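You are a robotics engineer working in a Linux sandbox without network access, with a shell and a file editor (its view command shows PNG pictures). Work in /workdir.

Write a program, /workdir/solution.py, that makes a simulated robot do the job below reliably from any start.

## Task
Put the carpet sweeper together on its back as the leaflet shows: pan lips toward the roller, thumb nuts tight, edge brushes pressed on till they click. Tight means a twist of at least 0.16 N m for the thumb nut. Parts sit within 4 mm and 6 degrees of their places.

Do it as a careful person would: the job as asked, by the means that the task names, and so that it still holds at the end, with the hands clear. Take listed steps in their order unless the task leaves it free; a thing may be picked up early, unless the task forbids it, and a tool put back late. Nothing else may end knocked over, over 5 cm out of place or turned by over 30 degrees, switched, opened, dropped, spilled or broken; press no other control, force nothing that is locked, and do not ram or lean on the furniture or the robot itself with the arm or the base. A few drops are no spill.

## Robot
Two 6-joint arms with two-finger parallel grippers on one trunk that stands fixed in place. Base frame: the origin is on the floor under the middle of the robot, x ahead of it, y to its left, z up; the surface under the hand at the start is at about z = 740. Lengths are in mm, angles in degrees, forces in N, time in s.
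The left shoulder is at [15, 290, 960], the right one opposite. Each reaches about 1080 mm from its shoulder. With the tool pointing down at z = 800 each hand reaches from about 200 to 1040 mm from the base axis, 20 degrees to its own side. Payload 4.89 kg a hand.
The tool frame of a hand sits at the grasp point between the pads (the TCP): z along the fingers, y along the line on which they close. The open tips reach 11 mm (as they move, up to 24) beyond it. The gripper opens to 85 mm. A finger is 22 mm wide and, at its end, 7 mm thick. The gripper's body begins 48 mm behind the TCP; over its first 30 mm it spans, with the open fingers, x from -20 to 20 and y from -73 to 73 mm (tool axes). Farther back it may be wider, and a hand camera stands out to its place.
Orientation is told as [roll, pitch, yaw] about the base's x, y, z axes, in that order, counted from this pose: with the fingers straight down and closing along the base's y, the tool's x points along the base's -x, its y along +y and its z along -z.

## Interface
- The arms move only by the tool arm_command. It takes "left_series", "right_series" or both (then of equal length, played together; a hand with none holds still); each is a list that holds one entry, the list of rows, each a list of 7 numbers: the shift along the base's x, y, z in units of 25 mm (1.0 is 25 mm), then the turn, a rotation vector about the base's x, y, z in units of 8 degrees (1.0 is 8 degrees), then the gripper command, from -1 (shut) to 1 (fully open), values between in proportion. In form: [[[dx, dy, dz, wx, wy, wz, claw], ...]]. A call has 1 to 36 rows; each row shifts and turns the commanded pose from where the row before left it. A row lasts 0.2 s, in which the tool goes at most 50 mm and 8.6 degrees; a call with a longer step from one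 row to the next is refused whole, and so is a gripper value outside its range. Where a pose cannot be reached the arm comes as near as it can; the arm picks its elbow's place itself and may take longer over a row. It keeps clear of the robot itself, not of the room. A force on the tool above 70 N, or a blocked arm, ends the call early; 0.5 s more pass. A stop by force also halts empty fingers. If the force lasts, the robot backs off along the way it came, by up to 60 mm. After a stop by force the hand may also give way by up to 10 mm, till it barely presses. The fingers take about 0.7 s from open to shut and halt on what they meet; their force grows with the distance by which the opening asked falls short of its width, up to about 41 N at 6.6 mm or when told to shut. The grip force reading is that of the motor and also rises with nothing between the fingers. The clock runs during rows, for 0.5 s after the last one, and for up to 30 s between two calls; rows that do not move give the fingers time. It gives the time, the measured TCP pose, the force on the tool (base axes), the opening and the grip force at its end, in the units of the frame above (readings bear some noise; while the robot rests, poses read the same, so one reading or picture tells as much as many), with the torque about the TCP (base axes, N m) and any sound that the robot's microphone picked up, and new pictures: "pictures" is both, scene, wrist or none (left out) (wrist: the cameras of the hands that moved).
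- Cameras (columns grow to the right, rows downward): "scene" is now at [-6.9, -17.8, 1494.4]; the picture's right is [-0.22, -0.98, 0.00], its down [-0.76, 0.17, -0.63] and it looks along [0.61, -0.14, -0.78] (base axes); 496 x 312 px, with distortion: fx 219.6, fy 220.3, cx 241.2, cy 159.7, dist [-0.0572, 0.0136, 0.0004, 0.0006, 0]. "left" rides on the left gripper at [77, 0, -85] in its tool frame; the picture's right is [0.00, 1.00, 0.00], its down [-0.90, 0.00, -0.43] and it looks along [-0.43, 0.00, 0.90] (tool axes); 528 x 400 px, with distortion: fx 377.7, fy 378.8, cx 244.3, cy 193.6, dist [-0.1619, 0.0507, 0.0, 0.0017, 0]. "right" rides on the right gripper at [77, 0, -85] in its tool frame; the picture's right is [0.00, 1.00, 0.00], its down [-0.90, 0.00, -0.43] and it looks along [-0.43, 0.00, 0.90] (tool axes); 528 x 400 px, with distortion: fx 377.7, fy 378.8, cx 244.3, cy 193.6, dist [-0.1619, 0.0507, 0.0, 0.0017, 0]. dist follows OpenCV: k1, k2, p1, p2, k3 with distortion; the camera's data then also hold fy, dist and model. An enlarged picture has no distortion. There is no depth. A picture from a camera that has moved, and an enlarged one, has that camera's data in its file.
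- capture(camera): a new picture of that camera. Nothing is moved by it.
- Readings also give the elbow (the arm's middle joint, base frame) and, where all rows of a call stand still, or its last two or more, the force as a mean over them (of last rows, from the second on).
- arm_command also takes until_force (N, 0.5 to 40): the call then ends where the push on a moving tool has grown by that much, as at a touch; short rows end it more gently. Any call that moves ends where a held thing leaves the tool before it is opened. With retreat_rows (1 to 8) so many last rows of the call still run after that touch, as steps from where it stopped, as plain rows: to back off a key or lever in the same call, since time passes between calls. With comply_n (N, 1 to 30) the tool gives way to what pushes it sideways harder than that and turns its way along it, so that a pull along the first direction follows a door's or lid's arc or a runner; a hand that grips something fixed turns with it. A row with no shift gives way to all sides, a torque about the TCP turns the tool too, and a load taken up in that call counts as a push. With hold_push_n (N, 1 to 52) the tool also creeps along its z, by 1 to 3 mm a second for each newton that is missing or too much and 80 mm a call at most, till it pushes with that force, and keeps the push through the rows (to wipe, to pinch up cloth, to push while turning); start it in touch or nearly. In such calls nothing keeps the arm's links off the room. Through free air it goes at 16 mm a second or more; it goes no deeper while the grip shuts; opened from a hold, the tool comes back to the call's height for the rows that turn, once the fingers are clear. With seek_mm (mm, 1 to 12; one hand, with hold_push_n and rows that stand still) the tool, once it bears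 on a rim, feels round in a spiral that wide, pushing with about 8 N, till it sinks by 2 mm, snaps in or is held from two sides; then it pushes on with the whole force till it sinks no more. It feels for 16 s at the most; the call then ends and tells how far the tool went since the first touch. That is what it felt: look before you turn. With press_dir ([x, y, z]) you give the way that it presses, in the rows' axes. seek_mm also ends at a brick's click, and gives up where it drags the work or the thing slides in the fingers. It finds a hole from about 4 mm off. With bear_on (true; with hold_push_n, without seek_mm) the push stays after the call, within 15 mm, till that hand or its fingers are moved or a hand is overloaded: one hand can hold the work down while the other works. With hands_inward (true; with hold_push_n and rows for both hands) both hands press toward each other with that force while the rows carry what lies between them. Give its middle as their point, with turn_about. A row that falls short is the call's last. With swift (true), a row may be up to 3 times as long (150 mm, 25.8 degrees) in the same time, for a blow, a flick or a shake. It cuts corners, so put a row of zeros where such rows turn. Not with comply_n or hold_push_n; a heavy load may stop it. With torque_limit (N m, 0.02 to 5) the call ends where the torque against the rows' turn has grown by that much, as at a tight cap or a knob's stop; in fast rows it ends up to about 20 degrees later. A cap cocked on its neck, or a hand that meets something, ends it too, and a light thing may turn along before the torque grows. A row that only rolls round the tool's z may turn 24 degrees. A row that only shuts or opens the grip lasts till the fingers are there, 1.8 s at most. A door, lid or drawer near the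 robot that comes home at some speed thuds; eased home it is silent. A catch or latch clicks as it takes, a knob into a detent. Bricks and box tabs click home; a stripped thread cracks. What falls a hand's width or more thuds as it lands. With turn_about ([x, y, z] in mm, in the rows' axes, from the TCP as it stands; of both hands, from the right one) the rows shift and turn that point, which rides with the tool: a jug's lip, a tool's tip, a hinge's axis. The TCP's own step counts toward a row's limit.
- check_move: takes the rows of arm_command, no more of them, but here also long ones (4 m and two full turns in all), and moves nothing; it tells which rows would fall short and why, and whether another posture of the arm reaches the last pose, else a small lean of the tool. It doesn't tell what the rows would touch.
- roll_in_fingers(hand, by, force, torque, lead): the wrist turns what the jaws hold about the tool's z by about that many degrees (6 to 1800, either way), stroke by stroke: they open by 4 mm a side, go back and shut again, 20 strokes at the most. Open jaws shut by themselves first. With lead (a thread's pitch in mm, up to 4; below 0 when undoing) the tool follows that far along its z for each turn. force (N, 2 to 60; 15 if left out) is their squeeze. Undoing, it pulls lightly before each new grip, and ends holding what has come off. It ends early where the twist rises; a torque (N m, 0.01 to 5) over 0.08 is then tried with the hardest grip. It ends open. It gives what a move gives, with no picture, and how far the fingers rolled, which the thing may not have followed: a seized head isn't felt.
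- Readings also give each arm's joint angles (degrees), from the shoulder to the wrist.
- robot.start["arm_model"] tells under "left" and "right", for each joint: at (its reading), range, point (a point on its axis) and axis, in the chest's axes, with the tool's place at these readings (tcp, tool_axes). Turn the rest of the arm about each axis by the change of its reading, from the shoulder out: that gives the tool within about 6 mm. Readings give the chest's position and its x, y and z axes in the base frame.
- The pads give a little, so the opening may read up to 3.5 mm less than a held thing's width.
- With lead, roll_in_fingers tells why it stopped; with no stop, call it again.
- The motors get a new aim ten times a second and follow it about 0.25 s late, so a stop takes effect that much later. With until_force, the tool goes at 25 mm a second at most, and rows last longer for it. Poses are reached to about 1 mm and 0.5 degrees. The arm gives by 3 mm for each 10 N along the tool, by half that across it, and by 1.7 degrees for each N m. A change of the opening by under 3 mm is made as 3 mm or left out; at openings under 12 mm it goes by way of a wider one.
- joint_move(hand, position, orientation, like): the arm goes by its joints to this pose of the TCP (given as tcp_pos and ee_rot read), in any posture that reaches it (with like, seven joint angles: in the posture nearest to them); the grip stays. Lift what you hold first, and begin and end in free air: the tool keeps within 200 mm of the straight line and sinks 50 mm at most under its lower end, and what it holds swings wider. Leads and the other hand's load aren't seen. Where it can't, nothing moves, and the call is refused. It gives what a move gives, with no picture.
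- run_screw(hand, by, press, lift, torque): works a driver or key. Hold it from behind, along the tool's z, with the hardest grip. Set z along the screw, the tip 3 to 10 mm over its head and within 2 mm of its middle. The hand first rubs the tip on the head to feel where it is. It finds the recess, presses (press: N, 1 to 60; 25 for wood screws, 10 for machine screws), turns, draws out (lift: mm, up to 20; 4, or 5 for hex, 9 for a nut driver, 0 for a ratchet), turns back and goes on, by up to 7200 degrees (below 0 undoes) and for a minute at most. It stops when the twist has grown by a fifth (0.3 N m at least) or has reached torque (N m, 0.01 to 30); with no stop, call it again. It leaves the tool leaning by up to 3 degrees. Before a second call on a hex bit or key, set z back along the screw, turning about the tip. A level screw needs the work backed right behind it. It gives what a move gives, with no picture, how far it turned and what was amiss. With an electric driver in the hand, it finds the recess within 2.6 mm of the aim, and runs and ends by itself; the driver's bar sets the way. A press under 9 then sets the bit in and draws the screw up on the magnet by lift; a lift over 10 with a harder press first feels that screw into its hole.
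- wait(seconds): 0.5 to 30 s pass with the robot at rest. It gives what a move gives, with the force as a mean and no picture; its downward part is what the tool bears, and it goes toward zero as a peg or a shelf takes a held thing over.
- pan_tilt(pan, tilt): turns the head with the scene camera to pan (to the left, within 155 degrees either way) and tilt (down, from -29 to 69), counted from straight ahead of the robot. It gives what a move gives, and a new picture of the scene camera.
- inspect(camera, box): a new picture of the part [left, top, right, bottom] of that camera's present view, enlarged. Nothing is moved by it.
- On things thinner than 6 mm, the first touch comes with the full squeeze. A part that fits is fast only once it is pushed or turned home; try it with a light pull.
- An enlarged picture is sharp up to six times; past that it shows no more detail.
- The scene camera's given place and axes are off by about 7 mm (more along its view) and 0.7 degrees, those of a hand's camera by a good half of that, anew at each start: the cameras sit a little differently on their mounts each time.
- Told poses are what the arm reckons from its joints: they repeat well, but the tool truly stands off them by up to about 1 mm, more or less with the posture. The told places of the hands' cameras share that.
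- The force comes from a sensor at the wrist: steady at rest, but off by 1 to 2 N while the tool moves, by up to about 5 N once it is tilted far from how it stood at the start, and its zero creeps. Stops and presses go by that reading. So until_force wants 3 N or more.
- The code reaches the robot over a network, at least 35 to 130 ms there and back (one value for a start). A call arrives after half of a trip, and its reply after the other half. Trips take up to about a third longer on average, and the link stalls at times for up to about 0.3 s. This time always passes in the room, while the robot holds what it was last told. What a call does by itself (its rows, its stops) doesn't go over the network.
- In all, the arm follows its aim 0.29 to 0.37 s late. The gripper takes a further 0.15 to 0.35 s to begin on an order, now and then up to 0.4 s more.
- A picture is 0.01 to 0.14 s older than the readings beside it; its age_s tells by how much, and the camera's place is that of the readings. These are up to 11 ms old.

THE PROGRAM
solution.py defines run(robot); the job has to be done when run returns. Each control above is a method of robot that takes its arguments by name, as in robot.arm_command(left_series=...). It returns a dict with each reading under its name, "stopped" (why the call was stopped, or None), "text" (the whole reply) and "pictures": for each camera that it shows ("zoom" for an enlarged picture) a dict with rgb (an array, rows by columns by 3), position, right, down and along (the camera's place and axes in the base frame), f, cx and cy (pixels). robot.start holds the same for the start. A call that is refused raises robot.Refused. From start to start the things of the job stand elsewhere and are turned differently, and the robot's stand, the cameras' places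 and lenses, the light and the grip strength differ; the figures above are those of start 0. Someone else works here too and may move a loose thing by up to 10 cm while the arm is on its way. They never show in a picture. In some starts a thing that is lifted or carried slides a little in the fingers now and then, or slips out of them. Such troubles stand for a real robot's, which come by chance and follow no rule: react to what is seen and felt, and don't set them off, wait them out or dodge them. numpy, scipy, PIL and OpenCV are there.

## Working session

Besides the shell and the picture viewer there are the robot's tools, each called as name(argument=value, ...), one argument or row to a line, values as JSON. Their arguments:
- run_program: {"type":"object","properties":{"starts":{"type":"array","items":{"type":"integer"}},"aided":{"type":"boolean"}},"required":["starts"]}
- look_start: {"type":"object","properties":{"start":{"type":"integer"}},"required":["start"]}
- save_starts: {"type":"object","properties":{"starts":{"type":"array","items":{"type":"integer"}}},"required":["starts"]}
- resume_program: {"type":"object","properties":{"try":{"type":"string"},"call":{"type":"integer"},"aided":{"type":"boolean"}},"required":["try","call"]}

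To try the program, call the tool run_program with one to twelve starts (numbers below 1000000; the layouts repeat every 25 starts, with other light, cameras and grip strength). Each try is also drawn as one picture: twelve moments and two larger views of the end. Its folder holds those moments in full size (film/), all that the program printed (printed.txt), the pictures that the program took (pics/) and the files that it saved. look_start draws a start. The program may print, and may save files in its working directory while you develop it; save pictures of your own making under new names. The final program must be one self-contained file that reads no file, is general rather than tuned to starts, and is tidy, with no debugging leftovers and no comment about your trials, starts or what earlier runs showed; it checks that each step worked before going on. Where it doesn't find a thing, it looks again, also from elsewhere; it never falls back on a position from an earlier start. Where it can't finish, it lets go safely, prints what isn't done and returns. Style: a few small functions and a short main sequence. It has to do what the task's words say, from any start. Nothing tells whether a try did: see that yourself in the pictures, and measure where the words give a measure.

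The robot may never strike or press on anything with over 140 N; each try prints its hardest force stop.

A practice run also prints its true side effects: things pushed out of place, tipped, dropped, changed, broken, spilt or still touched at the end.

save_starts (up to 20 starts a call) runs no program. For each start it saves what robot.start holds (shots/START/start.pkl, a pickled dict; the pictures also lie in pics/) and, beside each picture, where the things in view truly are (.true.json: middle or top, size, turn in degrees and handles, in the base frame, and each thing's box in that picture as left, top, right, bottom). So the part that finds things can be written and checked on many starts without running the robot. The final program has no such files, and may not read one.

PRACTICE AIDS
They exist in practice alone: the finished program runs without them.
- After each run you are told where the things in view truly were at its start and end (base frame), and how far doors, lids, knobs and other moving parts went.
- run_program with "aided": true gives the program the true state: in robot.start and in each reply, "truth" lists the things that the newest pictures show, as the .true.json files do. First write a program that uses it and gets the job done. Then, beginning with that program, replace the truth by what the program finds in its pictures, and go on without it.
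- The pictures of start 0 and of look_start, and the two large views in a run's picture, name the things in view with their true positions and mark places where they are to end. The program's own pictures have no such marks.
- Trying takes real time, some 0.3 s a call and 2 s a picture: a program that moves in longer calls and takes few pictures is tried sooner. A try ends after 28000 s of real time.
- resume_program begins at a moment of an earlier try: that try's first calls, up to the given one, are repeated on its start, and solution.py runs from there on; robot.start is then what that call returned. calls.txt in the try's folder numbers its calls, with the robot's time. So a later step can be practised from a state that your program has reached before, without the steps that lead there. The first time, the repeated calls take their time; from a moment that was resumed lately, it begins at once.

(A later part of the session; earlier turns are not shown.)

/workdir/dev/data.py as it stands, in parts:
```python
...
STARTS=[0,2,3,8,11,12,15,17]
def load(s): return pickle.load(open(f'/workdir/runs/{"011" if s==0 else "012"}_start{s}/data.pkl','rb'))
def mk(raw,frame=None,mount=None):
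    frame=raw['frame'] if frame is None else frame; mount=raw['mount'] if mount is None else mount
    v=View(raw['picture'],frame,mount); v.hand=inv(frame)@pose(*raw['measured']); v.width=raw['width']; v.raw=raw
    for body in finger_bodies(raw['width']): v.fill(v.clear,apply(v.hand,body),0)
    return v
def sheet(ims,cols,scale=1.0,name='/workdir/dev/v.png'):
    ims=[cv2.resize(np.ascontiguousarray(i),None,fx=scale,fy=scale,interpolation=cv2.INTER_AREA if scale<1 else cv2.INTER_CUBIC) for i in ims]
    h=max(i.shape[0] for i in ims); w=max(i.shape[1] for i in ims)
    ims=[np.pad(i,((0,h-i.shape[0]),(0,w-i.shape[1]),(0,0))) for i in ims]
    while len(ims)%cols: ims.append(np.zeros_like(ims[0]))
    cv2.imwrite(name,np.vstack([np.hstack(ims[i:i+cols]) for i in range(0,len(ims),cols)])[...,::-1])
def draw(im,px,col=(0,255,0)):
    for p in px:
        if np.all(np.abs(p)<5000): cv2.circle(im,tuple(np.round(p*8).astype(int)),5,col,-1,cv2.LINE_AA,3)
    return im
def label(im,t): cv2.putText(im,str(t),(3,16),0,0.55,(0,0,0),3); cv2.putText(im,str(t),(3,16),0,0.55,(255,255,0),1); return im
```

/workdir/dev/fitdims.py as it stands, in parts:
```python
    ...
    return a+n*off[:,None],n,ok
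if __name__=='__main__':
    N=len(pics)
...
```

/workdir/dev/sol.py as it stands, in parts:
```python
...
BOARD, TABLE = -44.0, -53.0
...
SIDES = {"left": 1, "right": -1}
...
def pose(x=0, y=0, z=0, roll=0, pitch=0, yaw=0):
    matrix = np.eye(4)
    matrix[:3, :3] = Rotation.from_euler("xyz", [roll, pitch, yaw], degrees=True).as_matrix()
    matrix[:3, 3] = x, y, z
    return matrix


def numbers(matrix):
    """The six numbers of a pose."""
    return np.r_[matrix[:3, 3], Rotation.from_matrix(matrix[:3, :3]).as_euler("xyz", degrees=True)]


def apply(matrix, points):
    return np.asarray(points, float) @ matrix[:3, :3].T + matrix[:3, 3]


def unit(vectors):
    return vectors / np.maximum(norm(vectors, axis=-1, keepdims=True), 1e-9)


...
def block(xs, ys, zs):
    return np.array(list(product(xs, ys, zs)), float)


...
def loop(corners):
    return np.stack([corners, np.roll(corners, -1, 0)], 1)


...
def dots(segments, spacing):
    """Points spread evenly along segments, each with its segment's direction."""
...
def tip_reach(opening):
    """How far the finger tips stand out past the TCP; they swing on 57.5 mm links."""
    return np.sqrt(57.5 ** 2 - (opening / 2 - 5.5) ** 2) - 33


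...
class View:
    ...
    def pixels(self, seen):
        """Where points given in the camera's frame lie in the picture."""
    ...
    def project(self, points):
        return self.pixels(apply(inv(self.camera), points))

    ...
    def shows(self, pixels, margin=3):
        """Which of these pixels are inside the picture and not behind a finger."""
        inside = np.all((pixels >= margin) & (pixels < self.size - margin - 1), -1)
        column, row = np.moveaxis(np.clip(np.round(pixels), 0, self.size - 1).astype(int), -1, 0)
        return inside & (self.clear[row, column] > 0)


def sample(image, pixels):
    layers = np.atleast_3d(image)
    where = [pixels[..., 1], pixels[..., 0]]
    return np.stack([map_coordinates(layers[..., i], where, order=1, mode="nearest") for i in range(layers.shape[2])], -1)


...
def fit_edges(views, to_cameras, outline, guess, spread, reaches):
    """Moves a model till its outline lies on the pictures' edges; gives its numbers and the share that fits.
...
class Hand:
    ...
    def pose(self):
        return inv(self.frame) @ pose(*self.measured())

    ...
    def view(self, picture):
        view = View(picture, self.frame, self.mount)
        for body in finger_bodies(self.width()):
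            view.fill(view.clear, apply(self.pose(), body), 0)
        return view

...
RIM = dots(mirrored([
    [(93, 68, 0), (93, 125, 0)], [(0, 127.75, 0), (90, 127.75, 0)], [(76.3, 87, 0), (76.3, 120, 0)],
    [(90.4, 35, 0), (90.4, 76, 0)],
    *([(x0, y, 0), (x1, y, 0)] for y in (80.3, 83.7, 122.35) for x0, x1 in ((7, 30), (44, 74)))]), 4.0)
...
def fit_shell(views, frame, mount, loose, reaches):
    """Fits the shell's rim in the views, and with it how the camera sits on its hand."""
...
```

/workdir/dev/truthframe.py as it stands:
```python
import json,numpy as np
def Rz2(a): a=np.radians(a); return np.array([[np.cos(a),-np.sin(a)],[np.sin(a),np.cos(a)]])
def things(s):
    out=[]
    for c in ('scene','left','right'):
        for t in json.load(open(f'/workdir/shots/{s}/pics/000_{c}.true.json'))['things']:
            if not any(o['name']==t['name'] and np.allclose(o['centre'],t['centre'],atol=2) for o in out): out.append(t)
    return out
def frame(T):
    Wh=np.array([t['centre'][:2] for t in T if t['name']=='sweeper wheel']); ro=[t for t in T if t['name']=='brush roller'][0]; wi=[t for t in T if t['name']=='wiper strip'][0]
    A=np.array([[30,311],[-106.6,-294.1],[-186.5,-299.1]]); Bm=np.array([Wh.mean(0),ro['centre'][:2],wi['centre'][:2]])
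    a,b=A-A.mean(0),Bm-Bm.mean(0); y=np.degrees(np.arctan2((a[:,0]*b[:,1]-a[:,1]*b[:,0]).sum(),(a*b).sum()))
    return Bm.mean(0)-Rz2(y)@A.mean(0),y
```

View /workdir/dev/v.png

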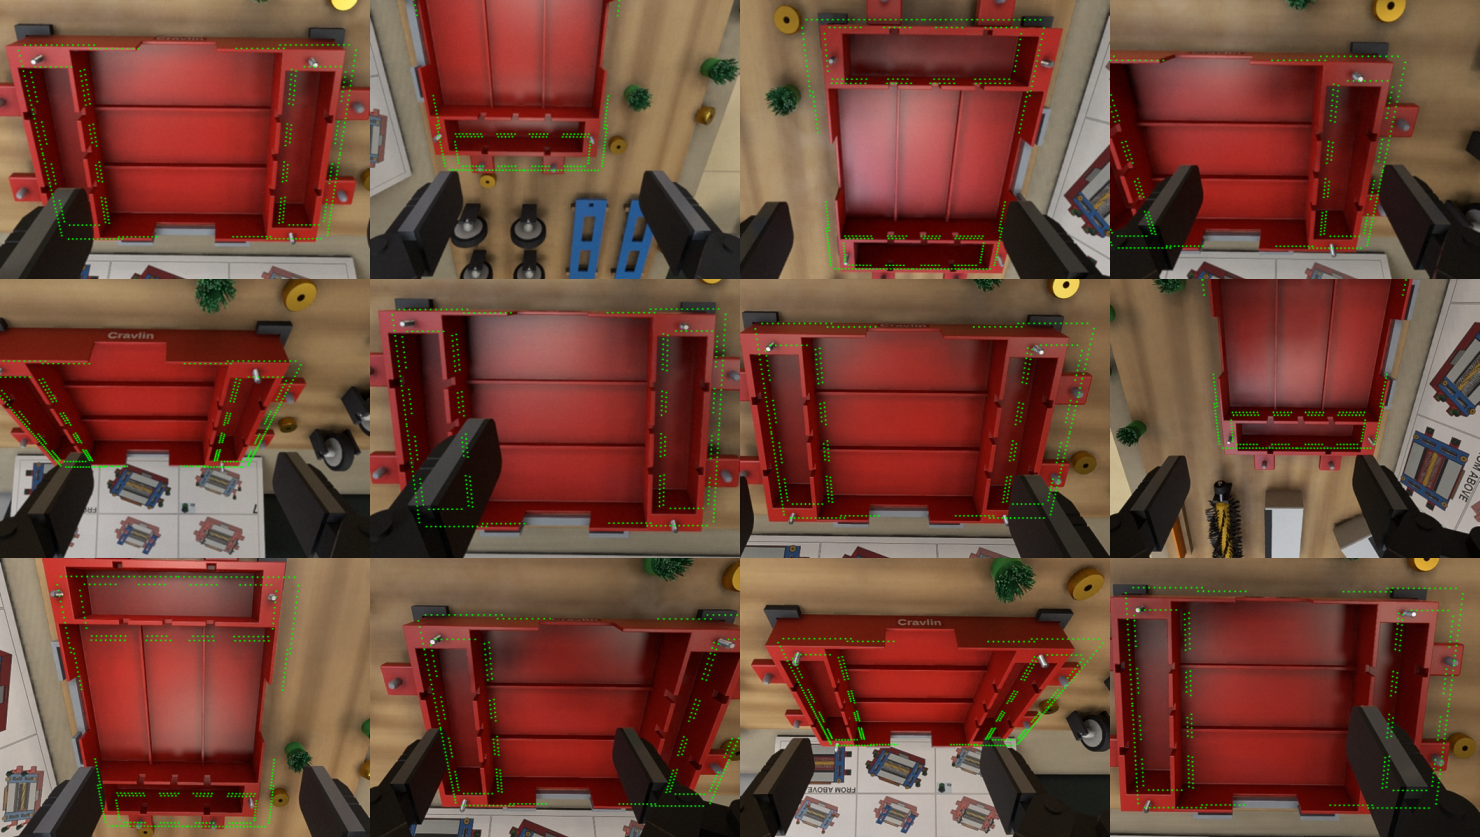

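```bash
cd /workdir/dev; python3 -c "
from data import *
ims=[]
for s in STARTS:
    D=load(s)
    for k in D:
        if k.startswith('thumb'):
            for r in D[k]['views'][:1]: ims.append(label(mk(r).rgb.copy()[50:350,114:414].copy(),f'{s} {k[-2:]} t{D[k][\"truth\"][\"tilt\"]} z{D[k][\"truth\"][\"centre\"][2]}'))
print(len(ims)); sheet(ims,6,.8)"
```

```text
22
```

View /workdir/dev/v.png

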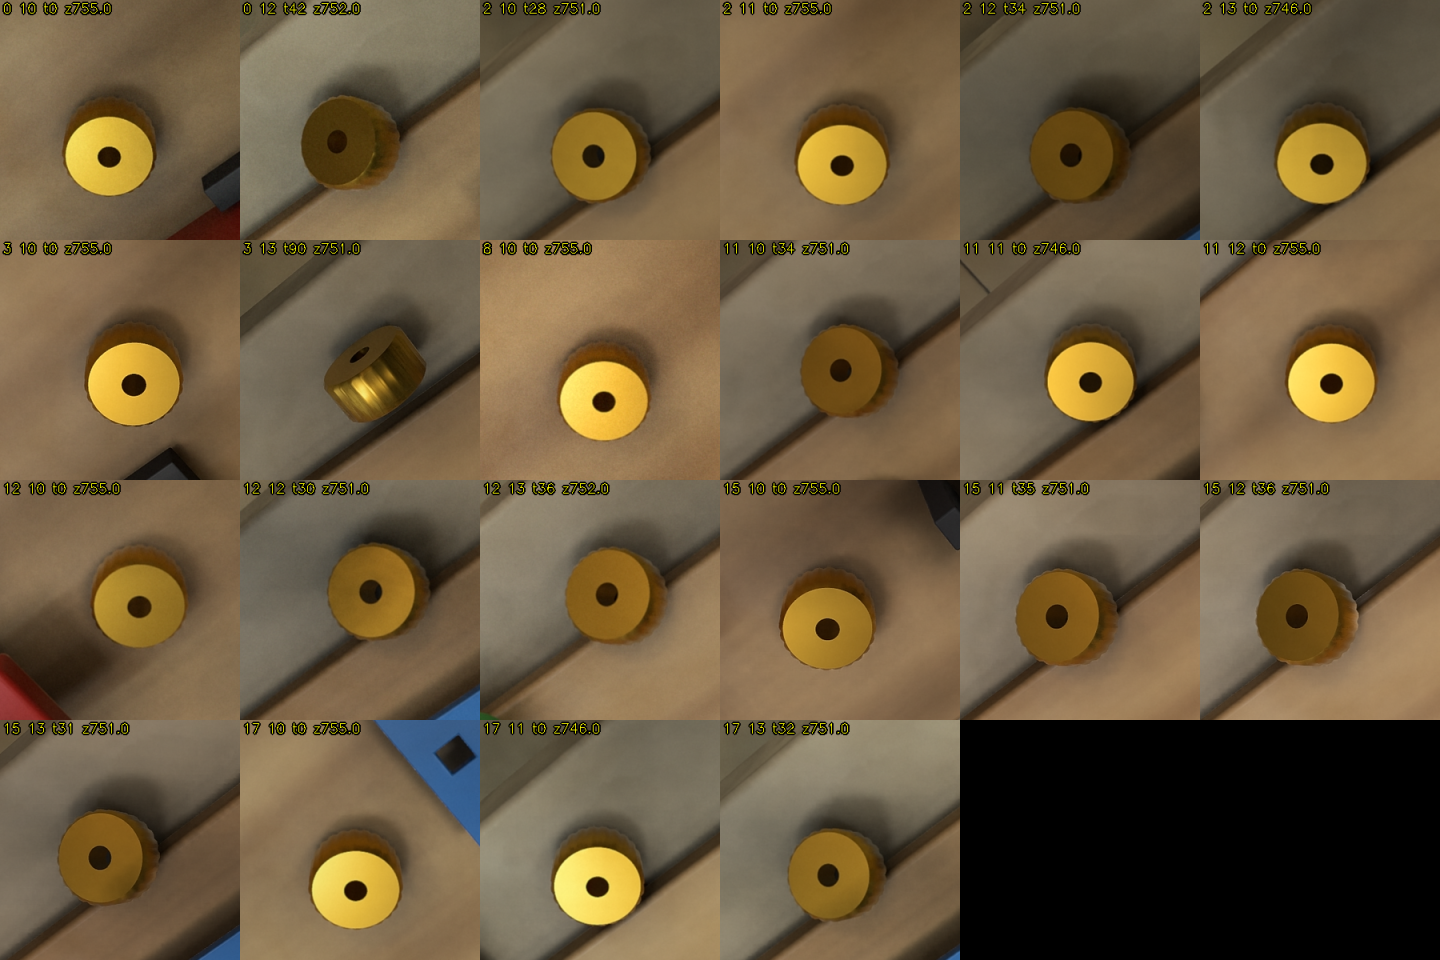

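```bash
cd /workdir/dev; python3 -c "
from data import *
ims=[]
for s in STARTS:
    D=load(s)
    for k in D:
        if k.startswith('edge'):
            t=D[k]['truth']
            for r in D[k]['views'][:2 if t['tilt'] else 1]: ims.append(label(mk(r).rgb.copy()[50:350,114:414].copy(),f'{s} {k[-2:]} t{t[\"tilt\"]} z{t[\"centre\"][2]}'))
print(len(ims)); sheet(ims,6,.8)
ims=[]
for s in (0,2,11,15):
    D=load(s)
    for k in D:
        if k[:4] in ('dust','brus','swee','axle','wipe'):
            t=D[k]['truth']
            ims.append(label(mk(D[k]['views'][0]).rgb.copy(),f'{s} {k[-2:]} t{t[\"tilt\"]} z{t[\"centre\"][2]}'))
sheet(ims,6,.5,'v2.png')
"
```

```text
19
```

View /workdir/dev/v.png

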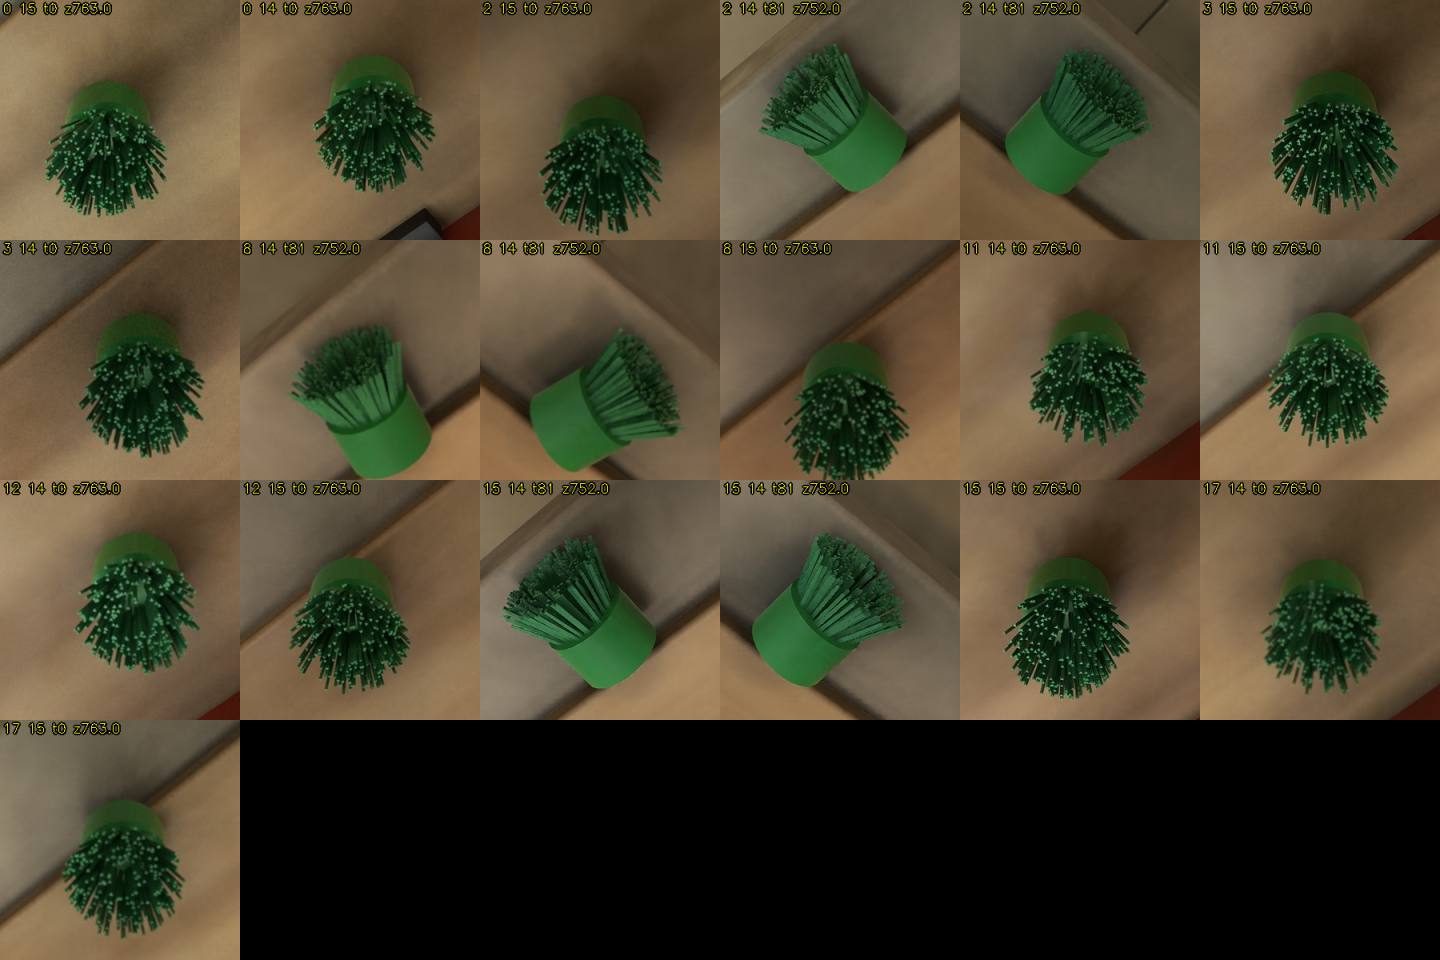

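View /workdir/dev/v2.png

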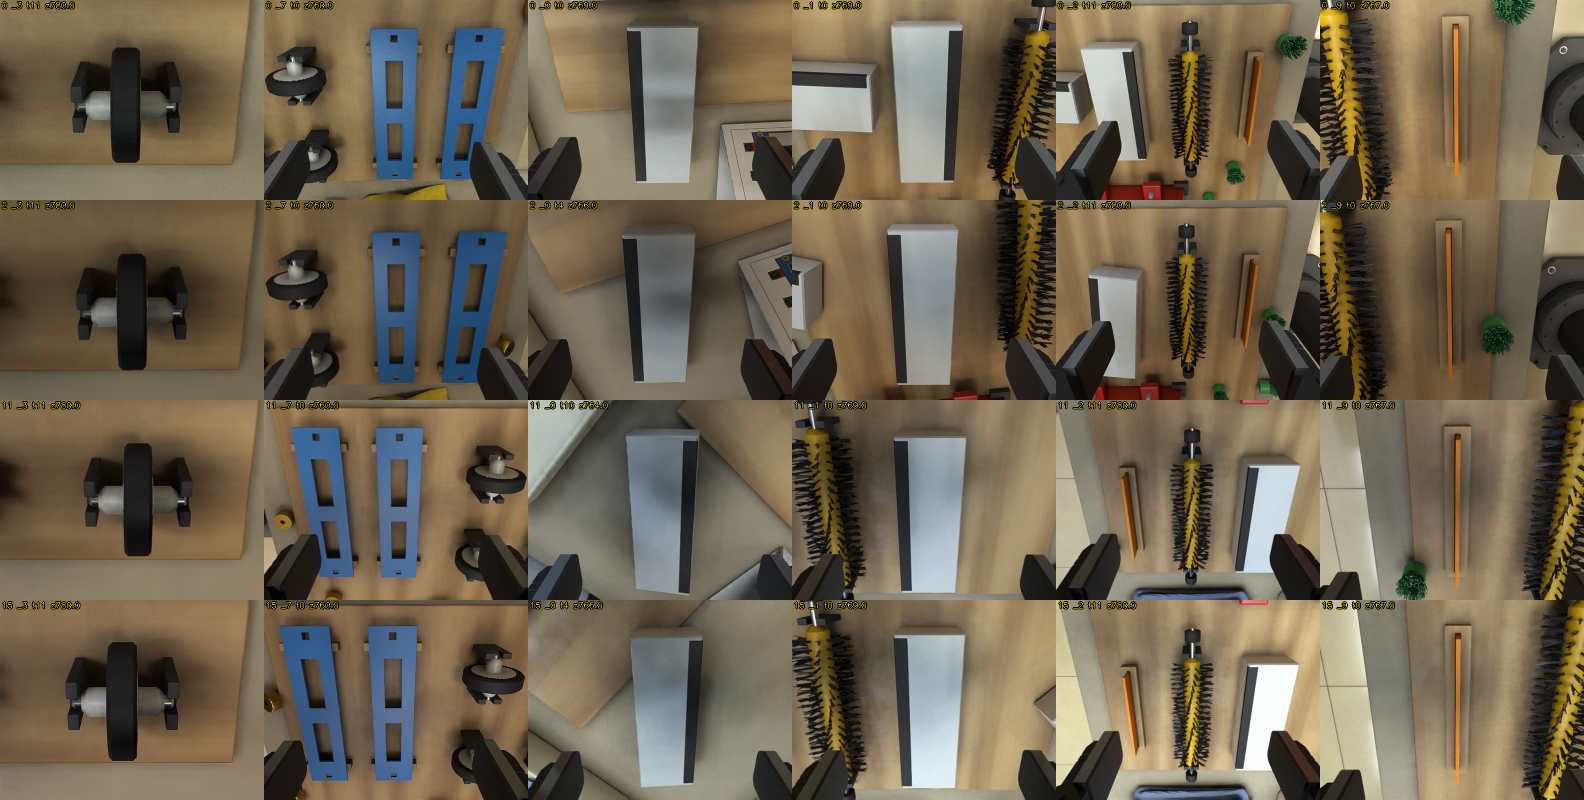

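```bash
cd /workdir/dev; cat > t_cal.py <<'E'
from data import *
def edge_scores(view, outline, poses, blur):
    """How well the outline lies on the picture's edges in each of the poses."""
    image = cv2.GaussianBlur(np.sqrt(view.smooth), (0, 0), blur)
    slopes = np.dstack(np.gradient(image, axis=(1, 0)))
    points, directions = outline
    placed = inv(view.camera) @ poses
    at, ahead = (view.pixels(np.einsum("nij,mj->nmi", placed[:, :3, :3], p) + placed[:, None, :3, 3]) for p in (points, points + directions))
    along = unit(ahead - at)
    column, row = np.moveaxis(np.clip(np.round(at), 0, view.size - 1).astype(int), -1, 0)
    slope = slopes[row, column]
    across = norm(slope[..., :3] * along[..., 1:] - slope[..., 3:] * along[..., :1], axis=-1)
    shown = view.shows(at)
    return (np.minimum(across*blur, 0.25) * shown).sum(1) / np.maximum(shown.sum(1), 0.3 * len(points))
def init(views, frame):
    shifts = np.array([pose(x, y, yaw=yaw) for x, y, yaw in product(range(-36, 37, 3), range(-36, 37, 3), (-1.5, 0, 1.5))])
    sparse=(RIM[0][::3],RIM[1][::3])
    found=[shifts[edge_scores(view, sparse, shifts, 2.0).argmax()] for view in views]
    corners=block((-93,93),(-128,128),(0,))
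    def cost(trial):
        shell = frame @ pose(*trial[:3], yaw=trial[3])
        gaps=[apply(inv(view.told @ pose(*trial[4:])) @ shell, corners)-apply(inv(view.camera)@f,corners) for view,f in zip(views,found)]
        return np.r_[np.ravel(gaps)/3, trial/[15,15,3,3,4,4,4,.4,.4,.4]]
    r=least_squares(cost,np.zeros(10),loss='cauchy').x
    return frame @ pose(*r[:3], yaw=r[3]), pose(*r[4:]), [numbers(f)[[0,1,5]] for f in found]
if __name__=='__main__':
  out={}
  for s in STARTS:
    D=load(s); T=D['cal_left'][0]['truth']; xy,yaw=truthframe.frame(truthframe.things(s)); print(s,'truth',xy,round(yaw,2))
    for side in SIDES:
        t0=time.time(); raws=D['cal_'+side]; views=[mk(r) for r in raws]; frame=raws[0]['frame']
        f,m,found=init(views,frame); t1=time.time()
        f2,m2,share=fit_shell(views,f,m,1,(6,4,3,2,2))
        per=[]
        for v in views:
            f3,_,sh=fit_shell([v],f2,m2,1e-3,(3,2)); per.append(numbers(inv(f2)@f3)[:3])
        print(' ',side,numbers(f)[[0,1,2,5]],numbers(f2)[[0,1,2,5]],numbers(m2),round(share,2),'max',np.abs(per).max(0),round(t1-t0,1),round(time.time()-t1,1))
        out[s,side]=(f2,m2)
  pickle.dump(out,open('cal.pkl','wb'))
E
python3 t_cal.py
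```

```text
0 truth [ 634.26 -158.59] -13.72
  left [ 631.33 -159.18  794.13  -14.11] [ 633.91 -157.86  791.71  -13.41] [ 2.71 -2.58 -0.49 -0.23 -0.02 -0.54] 0.7 max [0.3  0.13 0.75] 0.8 0.5
  right [ 634.2  -155.5   792.29  -14.01] [ 634.17 -157.76  792.04  -13.53] [-3.39  4.1  -1.27 -0.28  0.15  0.11] 0.74 max [0.15 0.13 0.19] 0.7 0.5
2 truth [ 614.73 -150.59] -7.73
  left [ 616.17 -147.87  793.07   -6.9 ] [ 614.92 -148.7   791.6    -7.37] [-0.4  -4.44  1.64  0.03  0.28 -0.1 ] 0.66 max [0.15 0.22 0.49] 1.0 0.5
  right [ 613.89 -147.5   793.08   -7.91] [ 614.97 -148.15  793.03   -7.63] [ 3.08  3.82 -3.58 -0.1  -0.19  0.02] 0.72 max [0.32 0.5  1.02] 0.7 0.5
3 truth [589.22 163.06] 12.35
  left [588.27 162.78 791.64  11.85] [589.6  162.99 791.8   12.67] [-3.92 -0.09  7.51  0.08  0.15 -0.34] 0.72 max [0.25 0.24 0.92] 0.8 0.5
  right [589.13 162.24 793.03  12.92] [588.63 163.03 791.64  12.38] [-6.05 -1.65  6.61 -0.43  0.46  0.12] 0.65 max [0.13 0.14 0.3 ] 0.7 0.5
8 truth [ 761.84 -135.69] -9.12
  left [ 760.73 -135.52  792.9    -8.91] [ 761.8  -134.77  791.81   -8.79] [-0.68 -2.97 -0.35  0.27  0.02 -0.24] 0.64 max [0.27 0.12 0.65] 0.7 0.5
  right [ 764.03 -135.2   793.51   -9.1 ] [ 761.73 -134.22  792.04   -8.81] [-0.23 -6.56  2.56  0.15 -0.22 -0.52] 0.53 max [0.54 0.35 0.29] 0.7 0.5
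11 truth [701.79 -38.68] -2.97
  left [701.87 -39.05 793.37  -3.04] [701.41 -37.99 791.69  -2.75] [-1.55  1.46 -3.21  0.16 -0.06 -0.22] 0.72 max [0.15 0.27 0.63] 0.7 0.5
  right [702.05 -36.7  793.02  -3.07] [702.05 -37.39 792.14  -2.78] [-4.53 -1.06  1.18  0.32  0.15 -0.17] 0.68 max [0.68 0.23 0.69] 0.7 0.5
12 truth [685.38 144.  ] 9.9
  left [685.29 144.86 792.23  10.62] [685.71 145.58 792.29  10.27] [-2.88  5.01  4.76 -0.26  0.    0.02] 0.67 max [0.31 0.15 0.58] 0.7 0.5
  right [685.53 145.14 793.91  10.39] [685.09 145.22 792.41   9.99] [ 2.98  1.45 -4.96  0.1   0.04  0.25] 0.73 max [0.21 0.08 0.52] 0.7 0.5
15 truth [ 619.25 -141.09] -3.37
  left [ 619.53 -140.56  793.03   -2.92] [ 618.93 -140.51  793.7    -3.37] [4.14 0.84 3.08 0.02 0.03 0.48] 0.78 max [0.35 0.09 0.33] 0.8 0.5
  right [ 618.44 -137.7   793.06   -3.13] [ 618.46 -139.49  791.29   -3.23] [-2.08 -1.95 -2.73 -0.07 -0.45  0.1 ] 0.67 max [0.32 0.15 0.69] 0.7 0.5
17 truth [ 743.83 -148.06] -13.17
  left [ 743.78 -148.77  794.15  -13.19] [ 744.03 -146.69  793.4   -12.85] [ 1.41 -3.68 -4.06  0.17  0.26  0.04] 0.66 max [0.43 0.32 0.4 ] 0.7 0.5
  right [ 743.47 -146.22  792.97  -13.  ] [ 743.75 -146.53  791.98  -13.06] [-0.7   0.89 -1.17  0.38  0.38  0.23] 0.55 max [0.67 0.3  0.58] 0.7 0.5
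```

```bash
cd /workdir/dev; cat > t.py <<'E'
from data import *
C=pickle.load(open('cal.pkl','rb')); ims=[]
for s in (0,3,8,17):
    D=load(s)
    for side in SIDES:
        r=D['sur_'+side][0]; v=mk(r,*C[s,side]); g=r['width']/2; tip=-tip_reach(r['width'])
        im=(255*(v.rgb/255.)**.5).astype(np.uint8); S=4
        im=cv2.resize(im,None,fx=S,fy=S,interpolation=cv2.INTER_CUBIC); crops=[]
        for sy in (-1,1):
            seg=loop(np.array([[-11,g*sy,tip],[11,g*sy,tip],[11,g*sy,tip+37.5],[-11,g*sy,tip+37.5]]))
            px=v.project(apply(v.hand,dots(seg,1.5)[0]))*S+(S-1)/2; draw(im,px); c=px.mean(0).astype(int)
            crops.append(im[max(c[1]-200,0):c[1]+200,max(c[0]-180,0):max(c[0]-180,0)+360])
        ims+=[label(c.copy(),f'{s} {side} {r["width"]}') for c in crops]
sheet(ims,4,.8)
E
python3 t.py
```

```text
(no output)
```

View /workdir/dev/v.png

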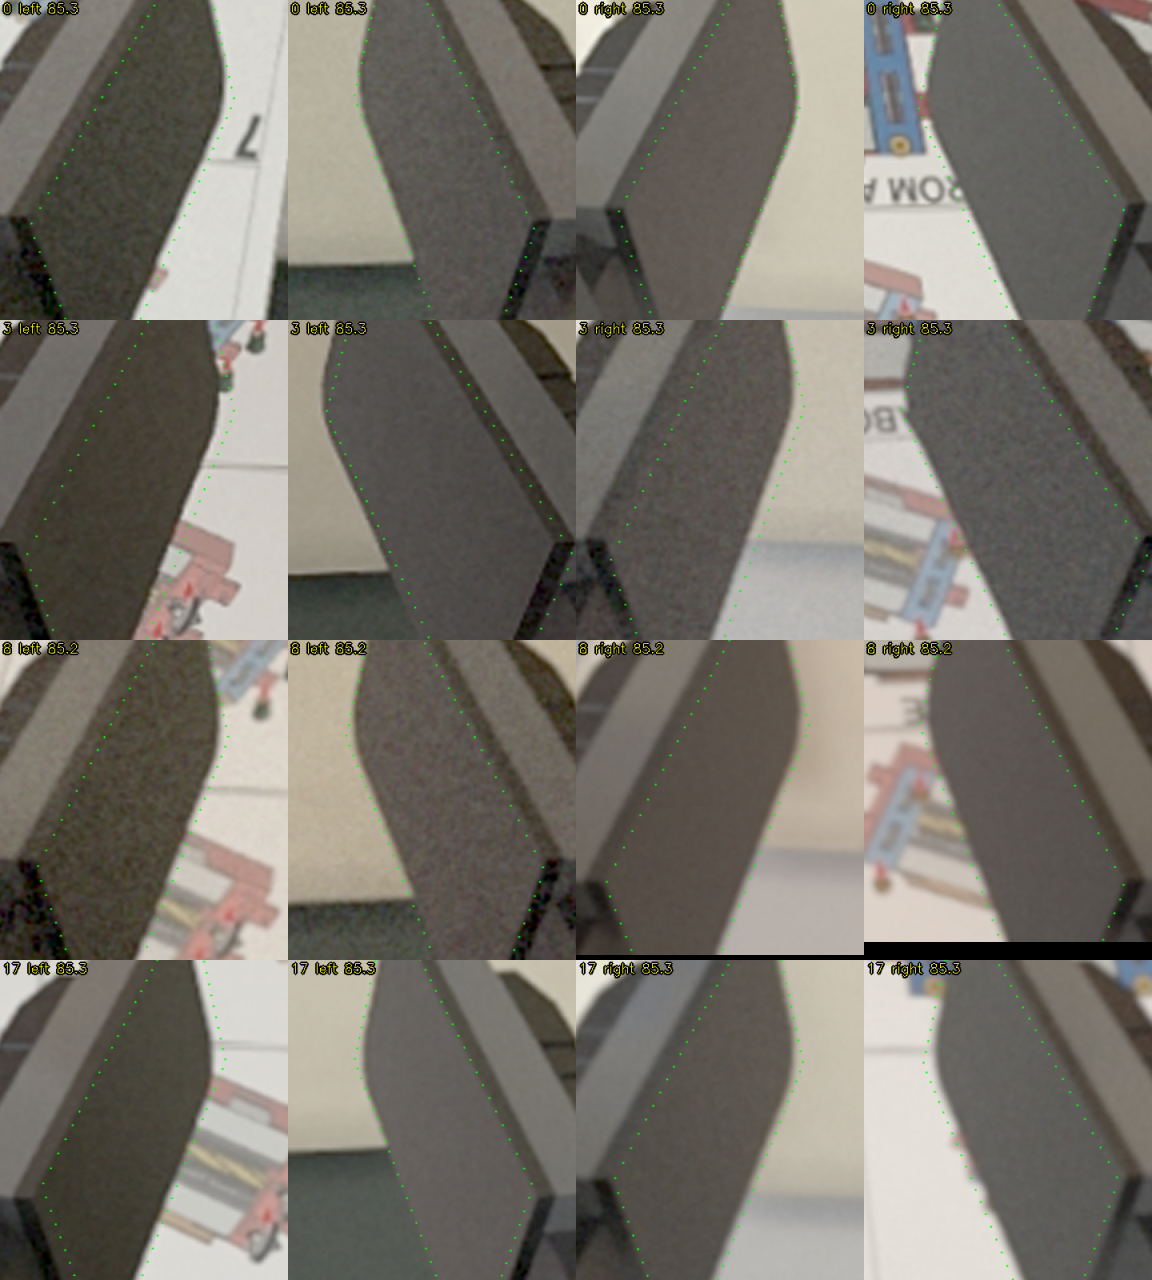

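```bash
cd /workdir/dev; cat > t.py <<'E'
from data import *
import copy
C=pickle.load(open('cal.pkl','rb'))
def pads(w,dg=0,dt=0,dx=0):
    g=w/2+dg; tip=-tip_reach(w)+dt; x=11+dx
    return dots(np.array([[(a,s*g,b),(c,s*g,d)] for s in (1,-1) for a,b,c,d in ((-8,tip,8,tip),(x,tip+4,x,tip+30))]),1.5)
res=[]
for s in STARTS:
    D=load(s)
    for side in SIDES:
        vs=[mk(r,*C[s,side]) for r in D['cal_'+side]+D['sur_'+side]]
        for v in vs: v.clear[:]=1
        P=pads(85.3)
        b,sh=fit_edges(vs,lambda t:[inv(v.camera)@v.hand@pose(*t) for v in vs],lambda v,p:P,np.zeros(3),[3,3,3],(6,4,2,2))
        print(s,side,b,round(sh,2),round(C[s,side][0][2,3]-793,2)); res.append(np.r_[b,C[s,side][0][2,3]-793])
res=np.array(res); print(res.mean(0),res.std(0)); print(np.corrcoef(res.T))
E
python3 t.py
```

```text
0 left [-0.7  -0.35 -0.35] 0.75 -1.29
0 right [-0.45 -0.07  0.23] 0.48 -0.96
2 left [-1.03  0.15  0.13] 0.59 -1.4
2 right [-0.33  0.89  0.36] 0.61 0.03
3 left [-0.74 -0.67 -0.68] 0.57 -1.2
3 right [-1.23 -0.6  -0.38] 0.51 -1.36
8 left [-1.2   0.08 -0.24] 0.44 -1.19
8 right [-0.85 -0.01  0.68] 0.5 -0.96
11 left [-0.88 -0.05  0.2 ] 0.72 -1.31
11 right [-0.46  0.07  0.4 ] 0.54 -0.86
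12 left [-0.46  0.29  0.58] 0.67 -0.71
12 right [-0.24  0.11  0.48] 0.55 -0.59
15 left [-0.38  0.21  0.95] 0.64 0.7
15 right [-0.7   0.28  0.2 ] 0.61 -1.71
17 left [-0.53  0.11  1.06] 0.59 0.4
17 right [-0.94  0.09  1.04] 0.49 -1.02
[-0.7   0.04  0.29 -0.84] [0.3  0.35 0.5  0.65]
[[1.   0.46 0.43 0.62]
 [0.46 1.   0.59 0.46]
 [0.43 0.59 1.   0.64]
 [0.62 0.46 0.64 1.  ]]
```

```bash
cd /workdir/dev
cat > t.py <<'E'
from data import *
C=pickle.load(open('cal.pkl','rb')); ims=[]
for s,side,i in ((0,'left',0),(0,'left',1),(2,'right',0),(2,'right',1),(11,'left',0),(11,'left',1),(17,'right',0),(17,'right',1),(12,'right',0)):
    D=load(s); r=D['sur_'+side][i]; v=mk(r,*C[s,side]); ims.append(label(v.rgb[::-1,::-1].copy(),f'{s} {side} {i}'))
sheet(ims,3,.9)
E
python3 t.py
```

```text
(no output)
```

View /workdir/dev/v.png

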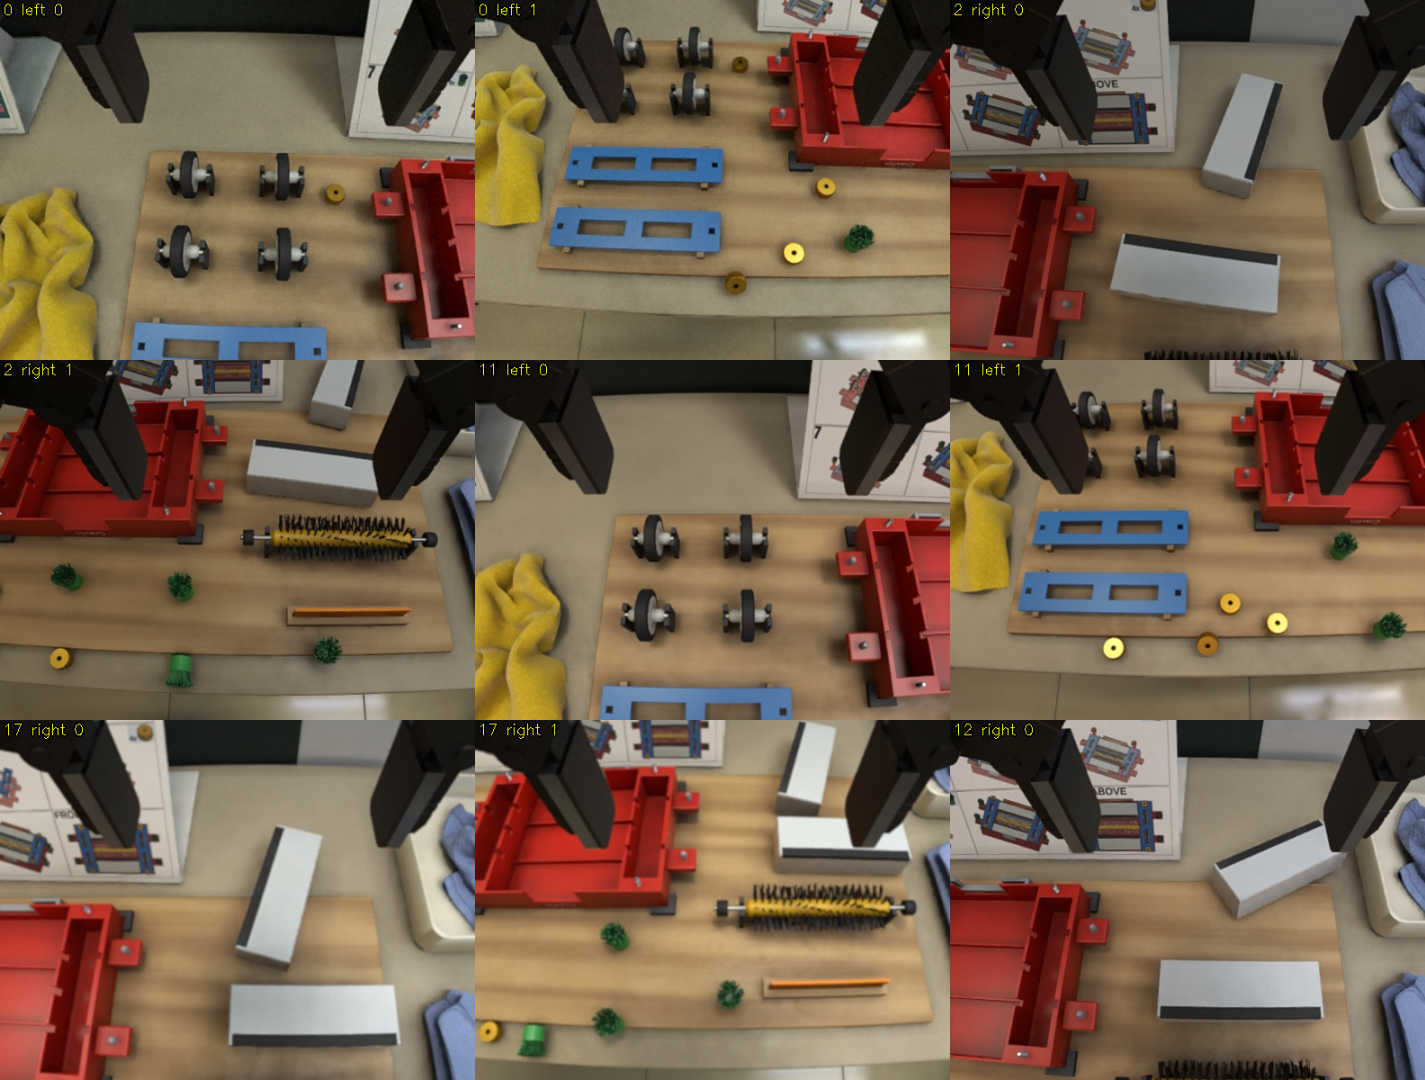

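```bash
cd /workdir/dev; cat > t.py <<'E'
from data import *
import matplotlib; matplotlib.use('Agg'); import matplotlib.pyplot as plt
C=pickle.load(open('cal.pkl','rb'))
S={k:[] for k in 'wood table nut brush cover roller wiper pan lip tyre hub shell'.split()}
for s in STARTS:
    D=load(s); wood={}
    for side in SIDES:
        v=mk(D['sur_'+side][1],*C[s,side]); P=block(np.arange(-225,-100,4),np.arange(-390,390,4),(BOARD,)); px=v.project(P); c=sample(v.smooth+3,px[v.shows(px)]); wood[side]=np.median(c,0)
        S['wood'].append((c/wood[side])[::20])
        P=block(np.arange(-260,-245,4),np.arange(-390,390,4),(TABLE,)); px=v.project(P); S['table'].append(sample(v.smooth+3,px[v.shows(px)])[::3]/wood[side])
        px=v.project(block(np.arange(-85,85,8),np.arange(-120,120,8),(-10,))); S['shell'].append(sample(v.smooth+3,px[v.shows(px)])[::3]/wood[side])
        print(s,side,wood[side],np.log(wood[side]/wood[side][1]))
    for k in D:
        if k[:3] in('cal','sur'): continue
        t=D[k]['truth']
        for r in D[k]['views']:
            side=r['side']; v=mk(r,*C[s,side]); G=inv(C[s,side][0])@pose(*t['centre'],yaw=t['yaw']); R=np.random.rand(150,3)*2-1
            def add(n,P): px=v.project(apply(G,P)); S[n].append(sample(v.smooth+3,px[v.shows(px)])/wood[side])
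            if k.startswith('thumb'): add('nut',R*[7,7,5])
            if k.startswith('edge'): add('brush',R*[7,7,9])
            if k.startswith('axle'): add('cover',R*[4,85,0]+[16,0,1.5])
            if k.startswith('brush'): add('roller',R*[70,6,0])
            if k.startswith('wiper'): add('wiper',R*[55,0,0]+[0,0,16])
            if k.startswith('sweeper'): add('tyre',R*[4,15,0]+[0,0,22]); add('hub',R*[2,3,0]+[11,0,6])
            if k.startswith('dust') and not t['tilt']:
                add('pan',R*[70,12,0]+[0,0,20]); add('lip',R*[70,2,0]+[0,23,20]); add('lip',R*[70,2,0]+[0,-23,20])
fig,ax=plt.subplots(1,2,figsize=(17,8))
cols=dict(wood='tan',table='olive',nut='goldenrod',brush='g',cover='b',roller='yellow',wiper='darkorange',pan='c',lip='m',tyre='k',hub='gray',shell='r')
for k,a in S.items():
    a=np.log(np.vstack(a)); ax[0].scatter(a[:,0]-a[:,1],a[:,2]-a[:,1],s=2,c=cols[k],label=k); ax[1].scatter(a[:,2]-a[:,0],a.mean(1),s=2,c=cols[k])
ax[0].legend(markerscale=6); ax[0].grid(); ax[1].grid(); plt.tight_layout(); plt.savefig('v.png',dpi=85)
E
python3 t.py
```

```text
Traceback (most recent call last):
  File "/workdir/dev/t.py", line 2, in <module>
    import matplotlib; matplotlib.use('Agg'); import matplotlib.pyplot as plt
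    ^^^^^^^^^^^^^^^^^
ModuleNotFoundError: No module named 'matplotlib'
```

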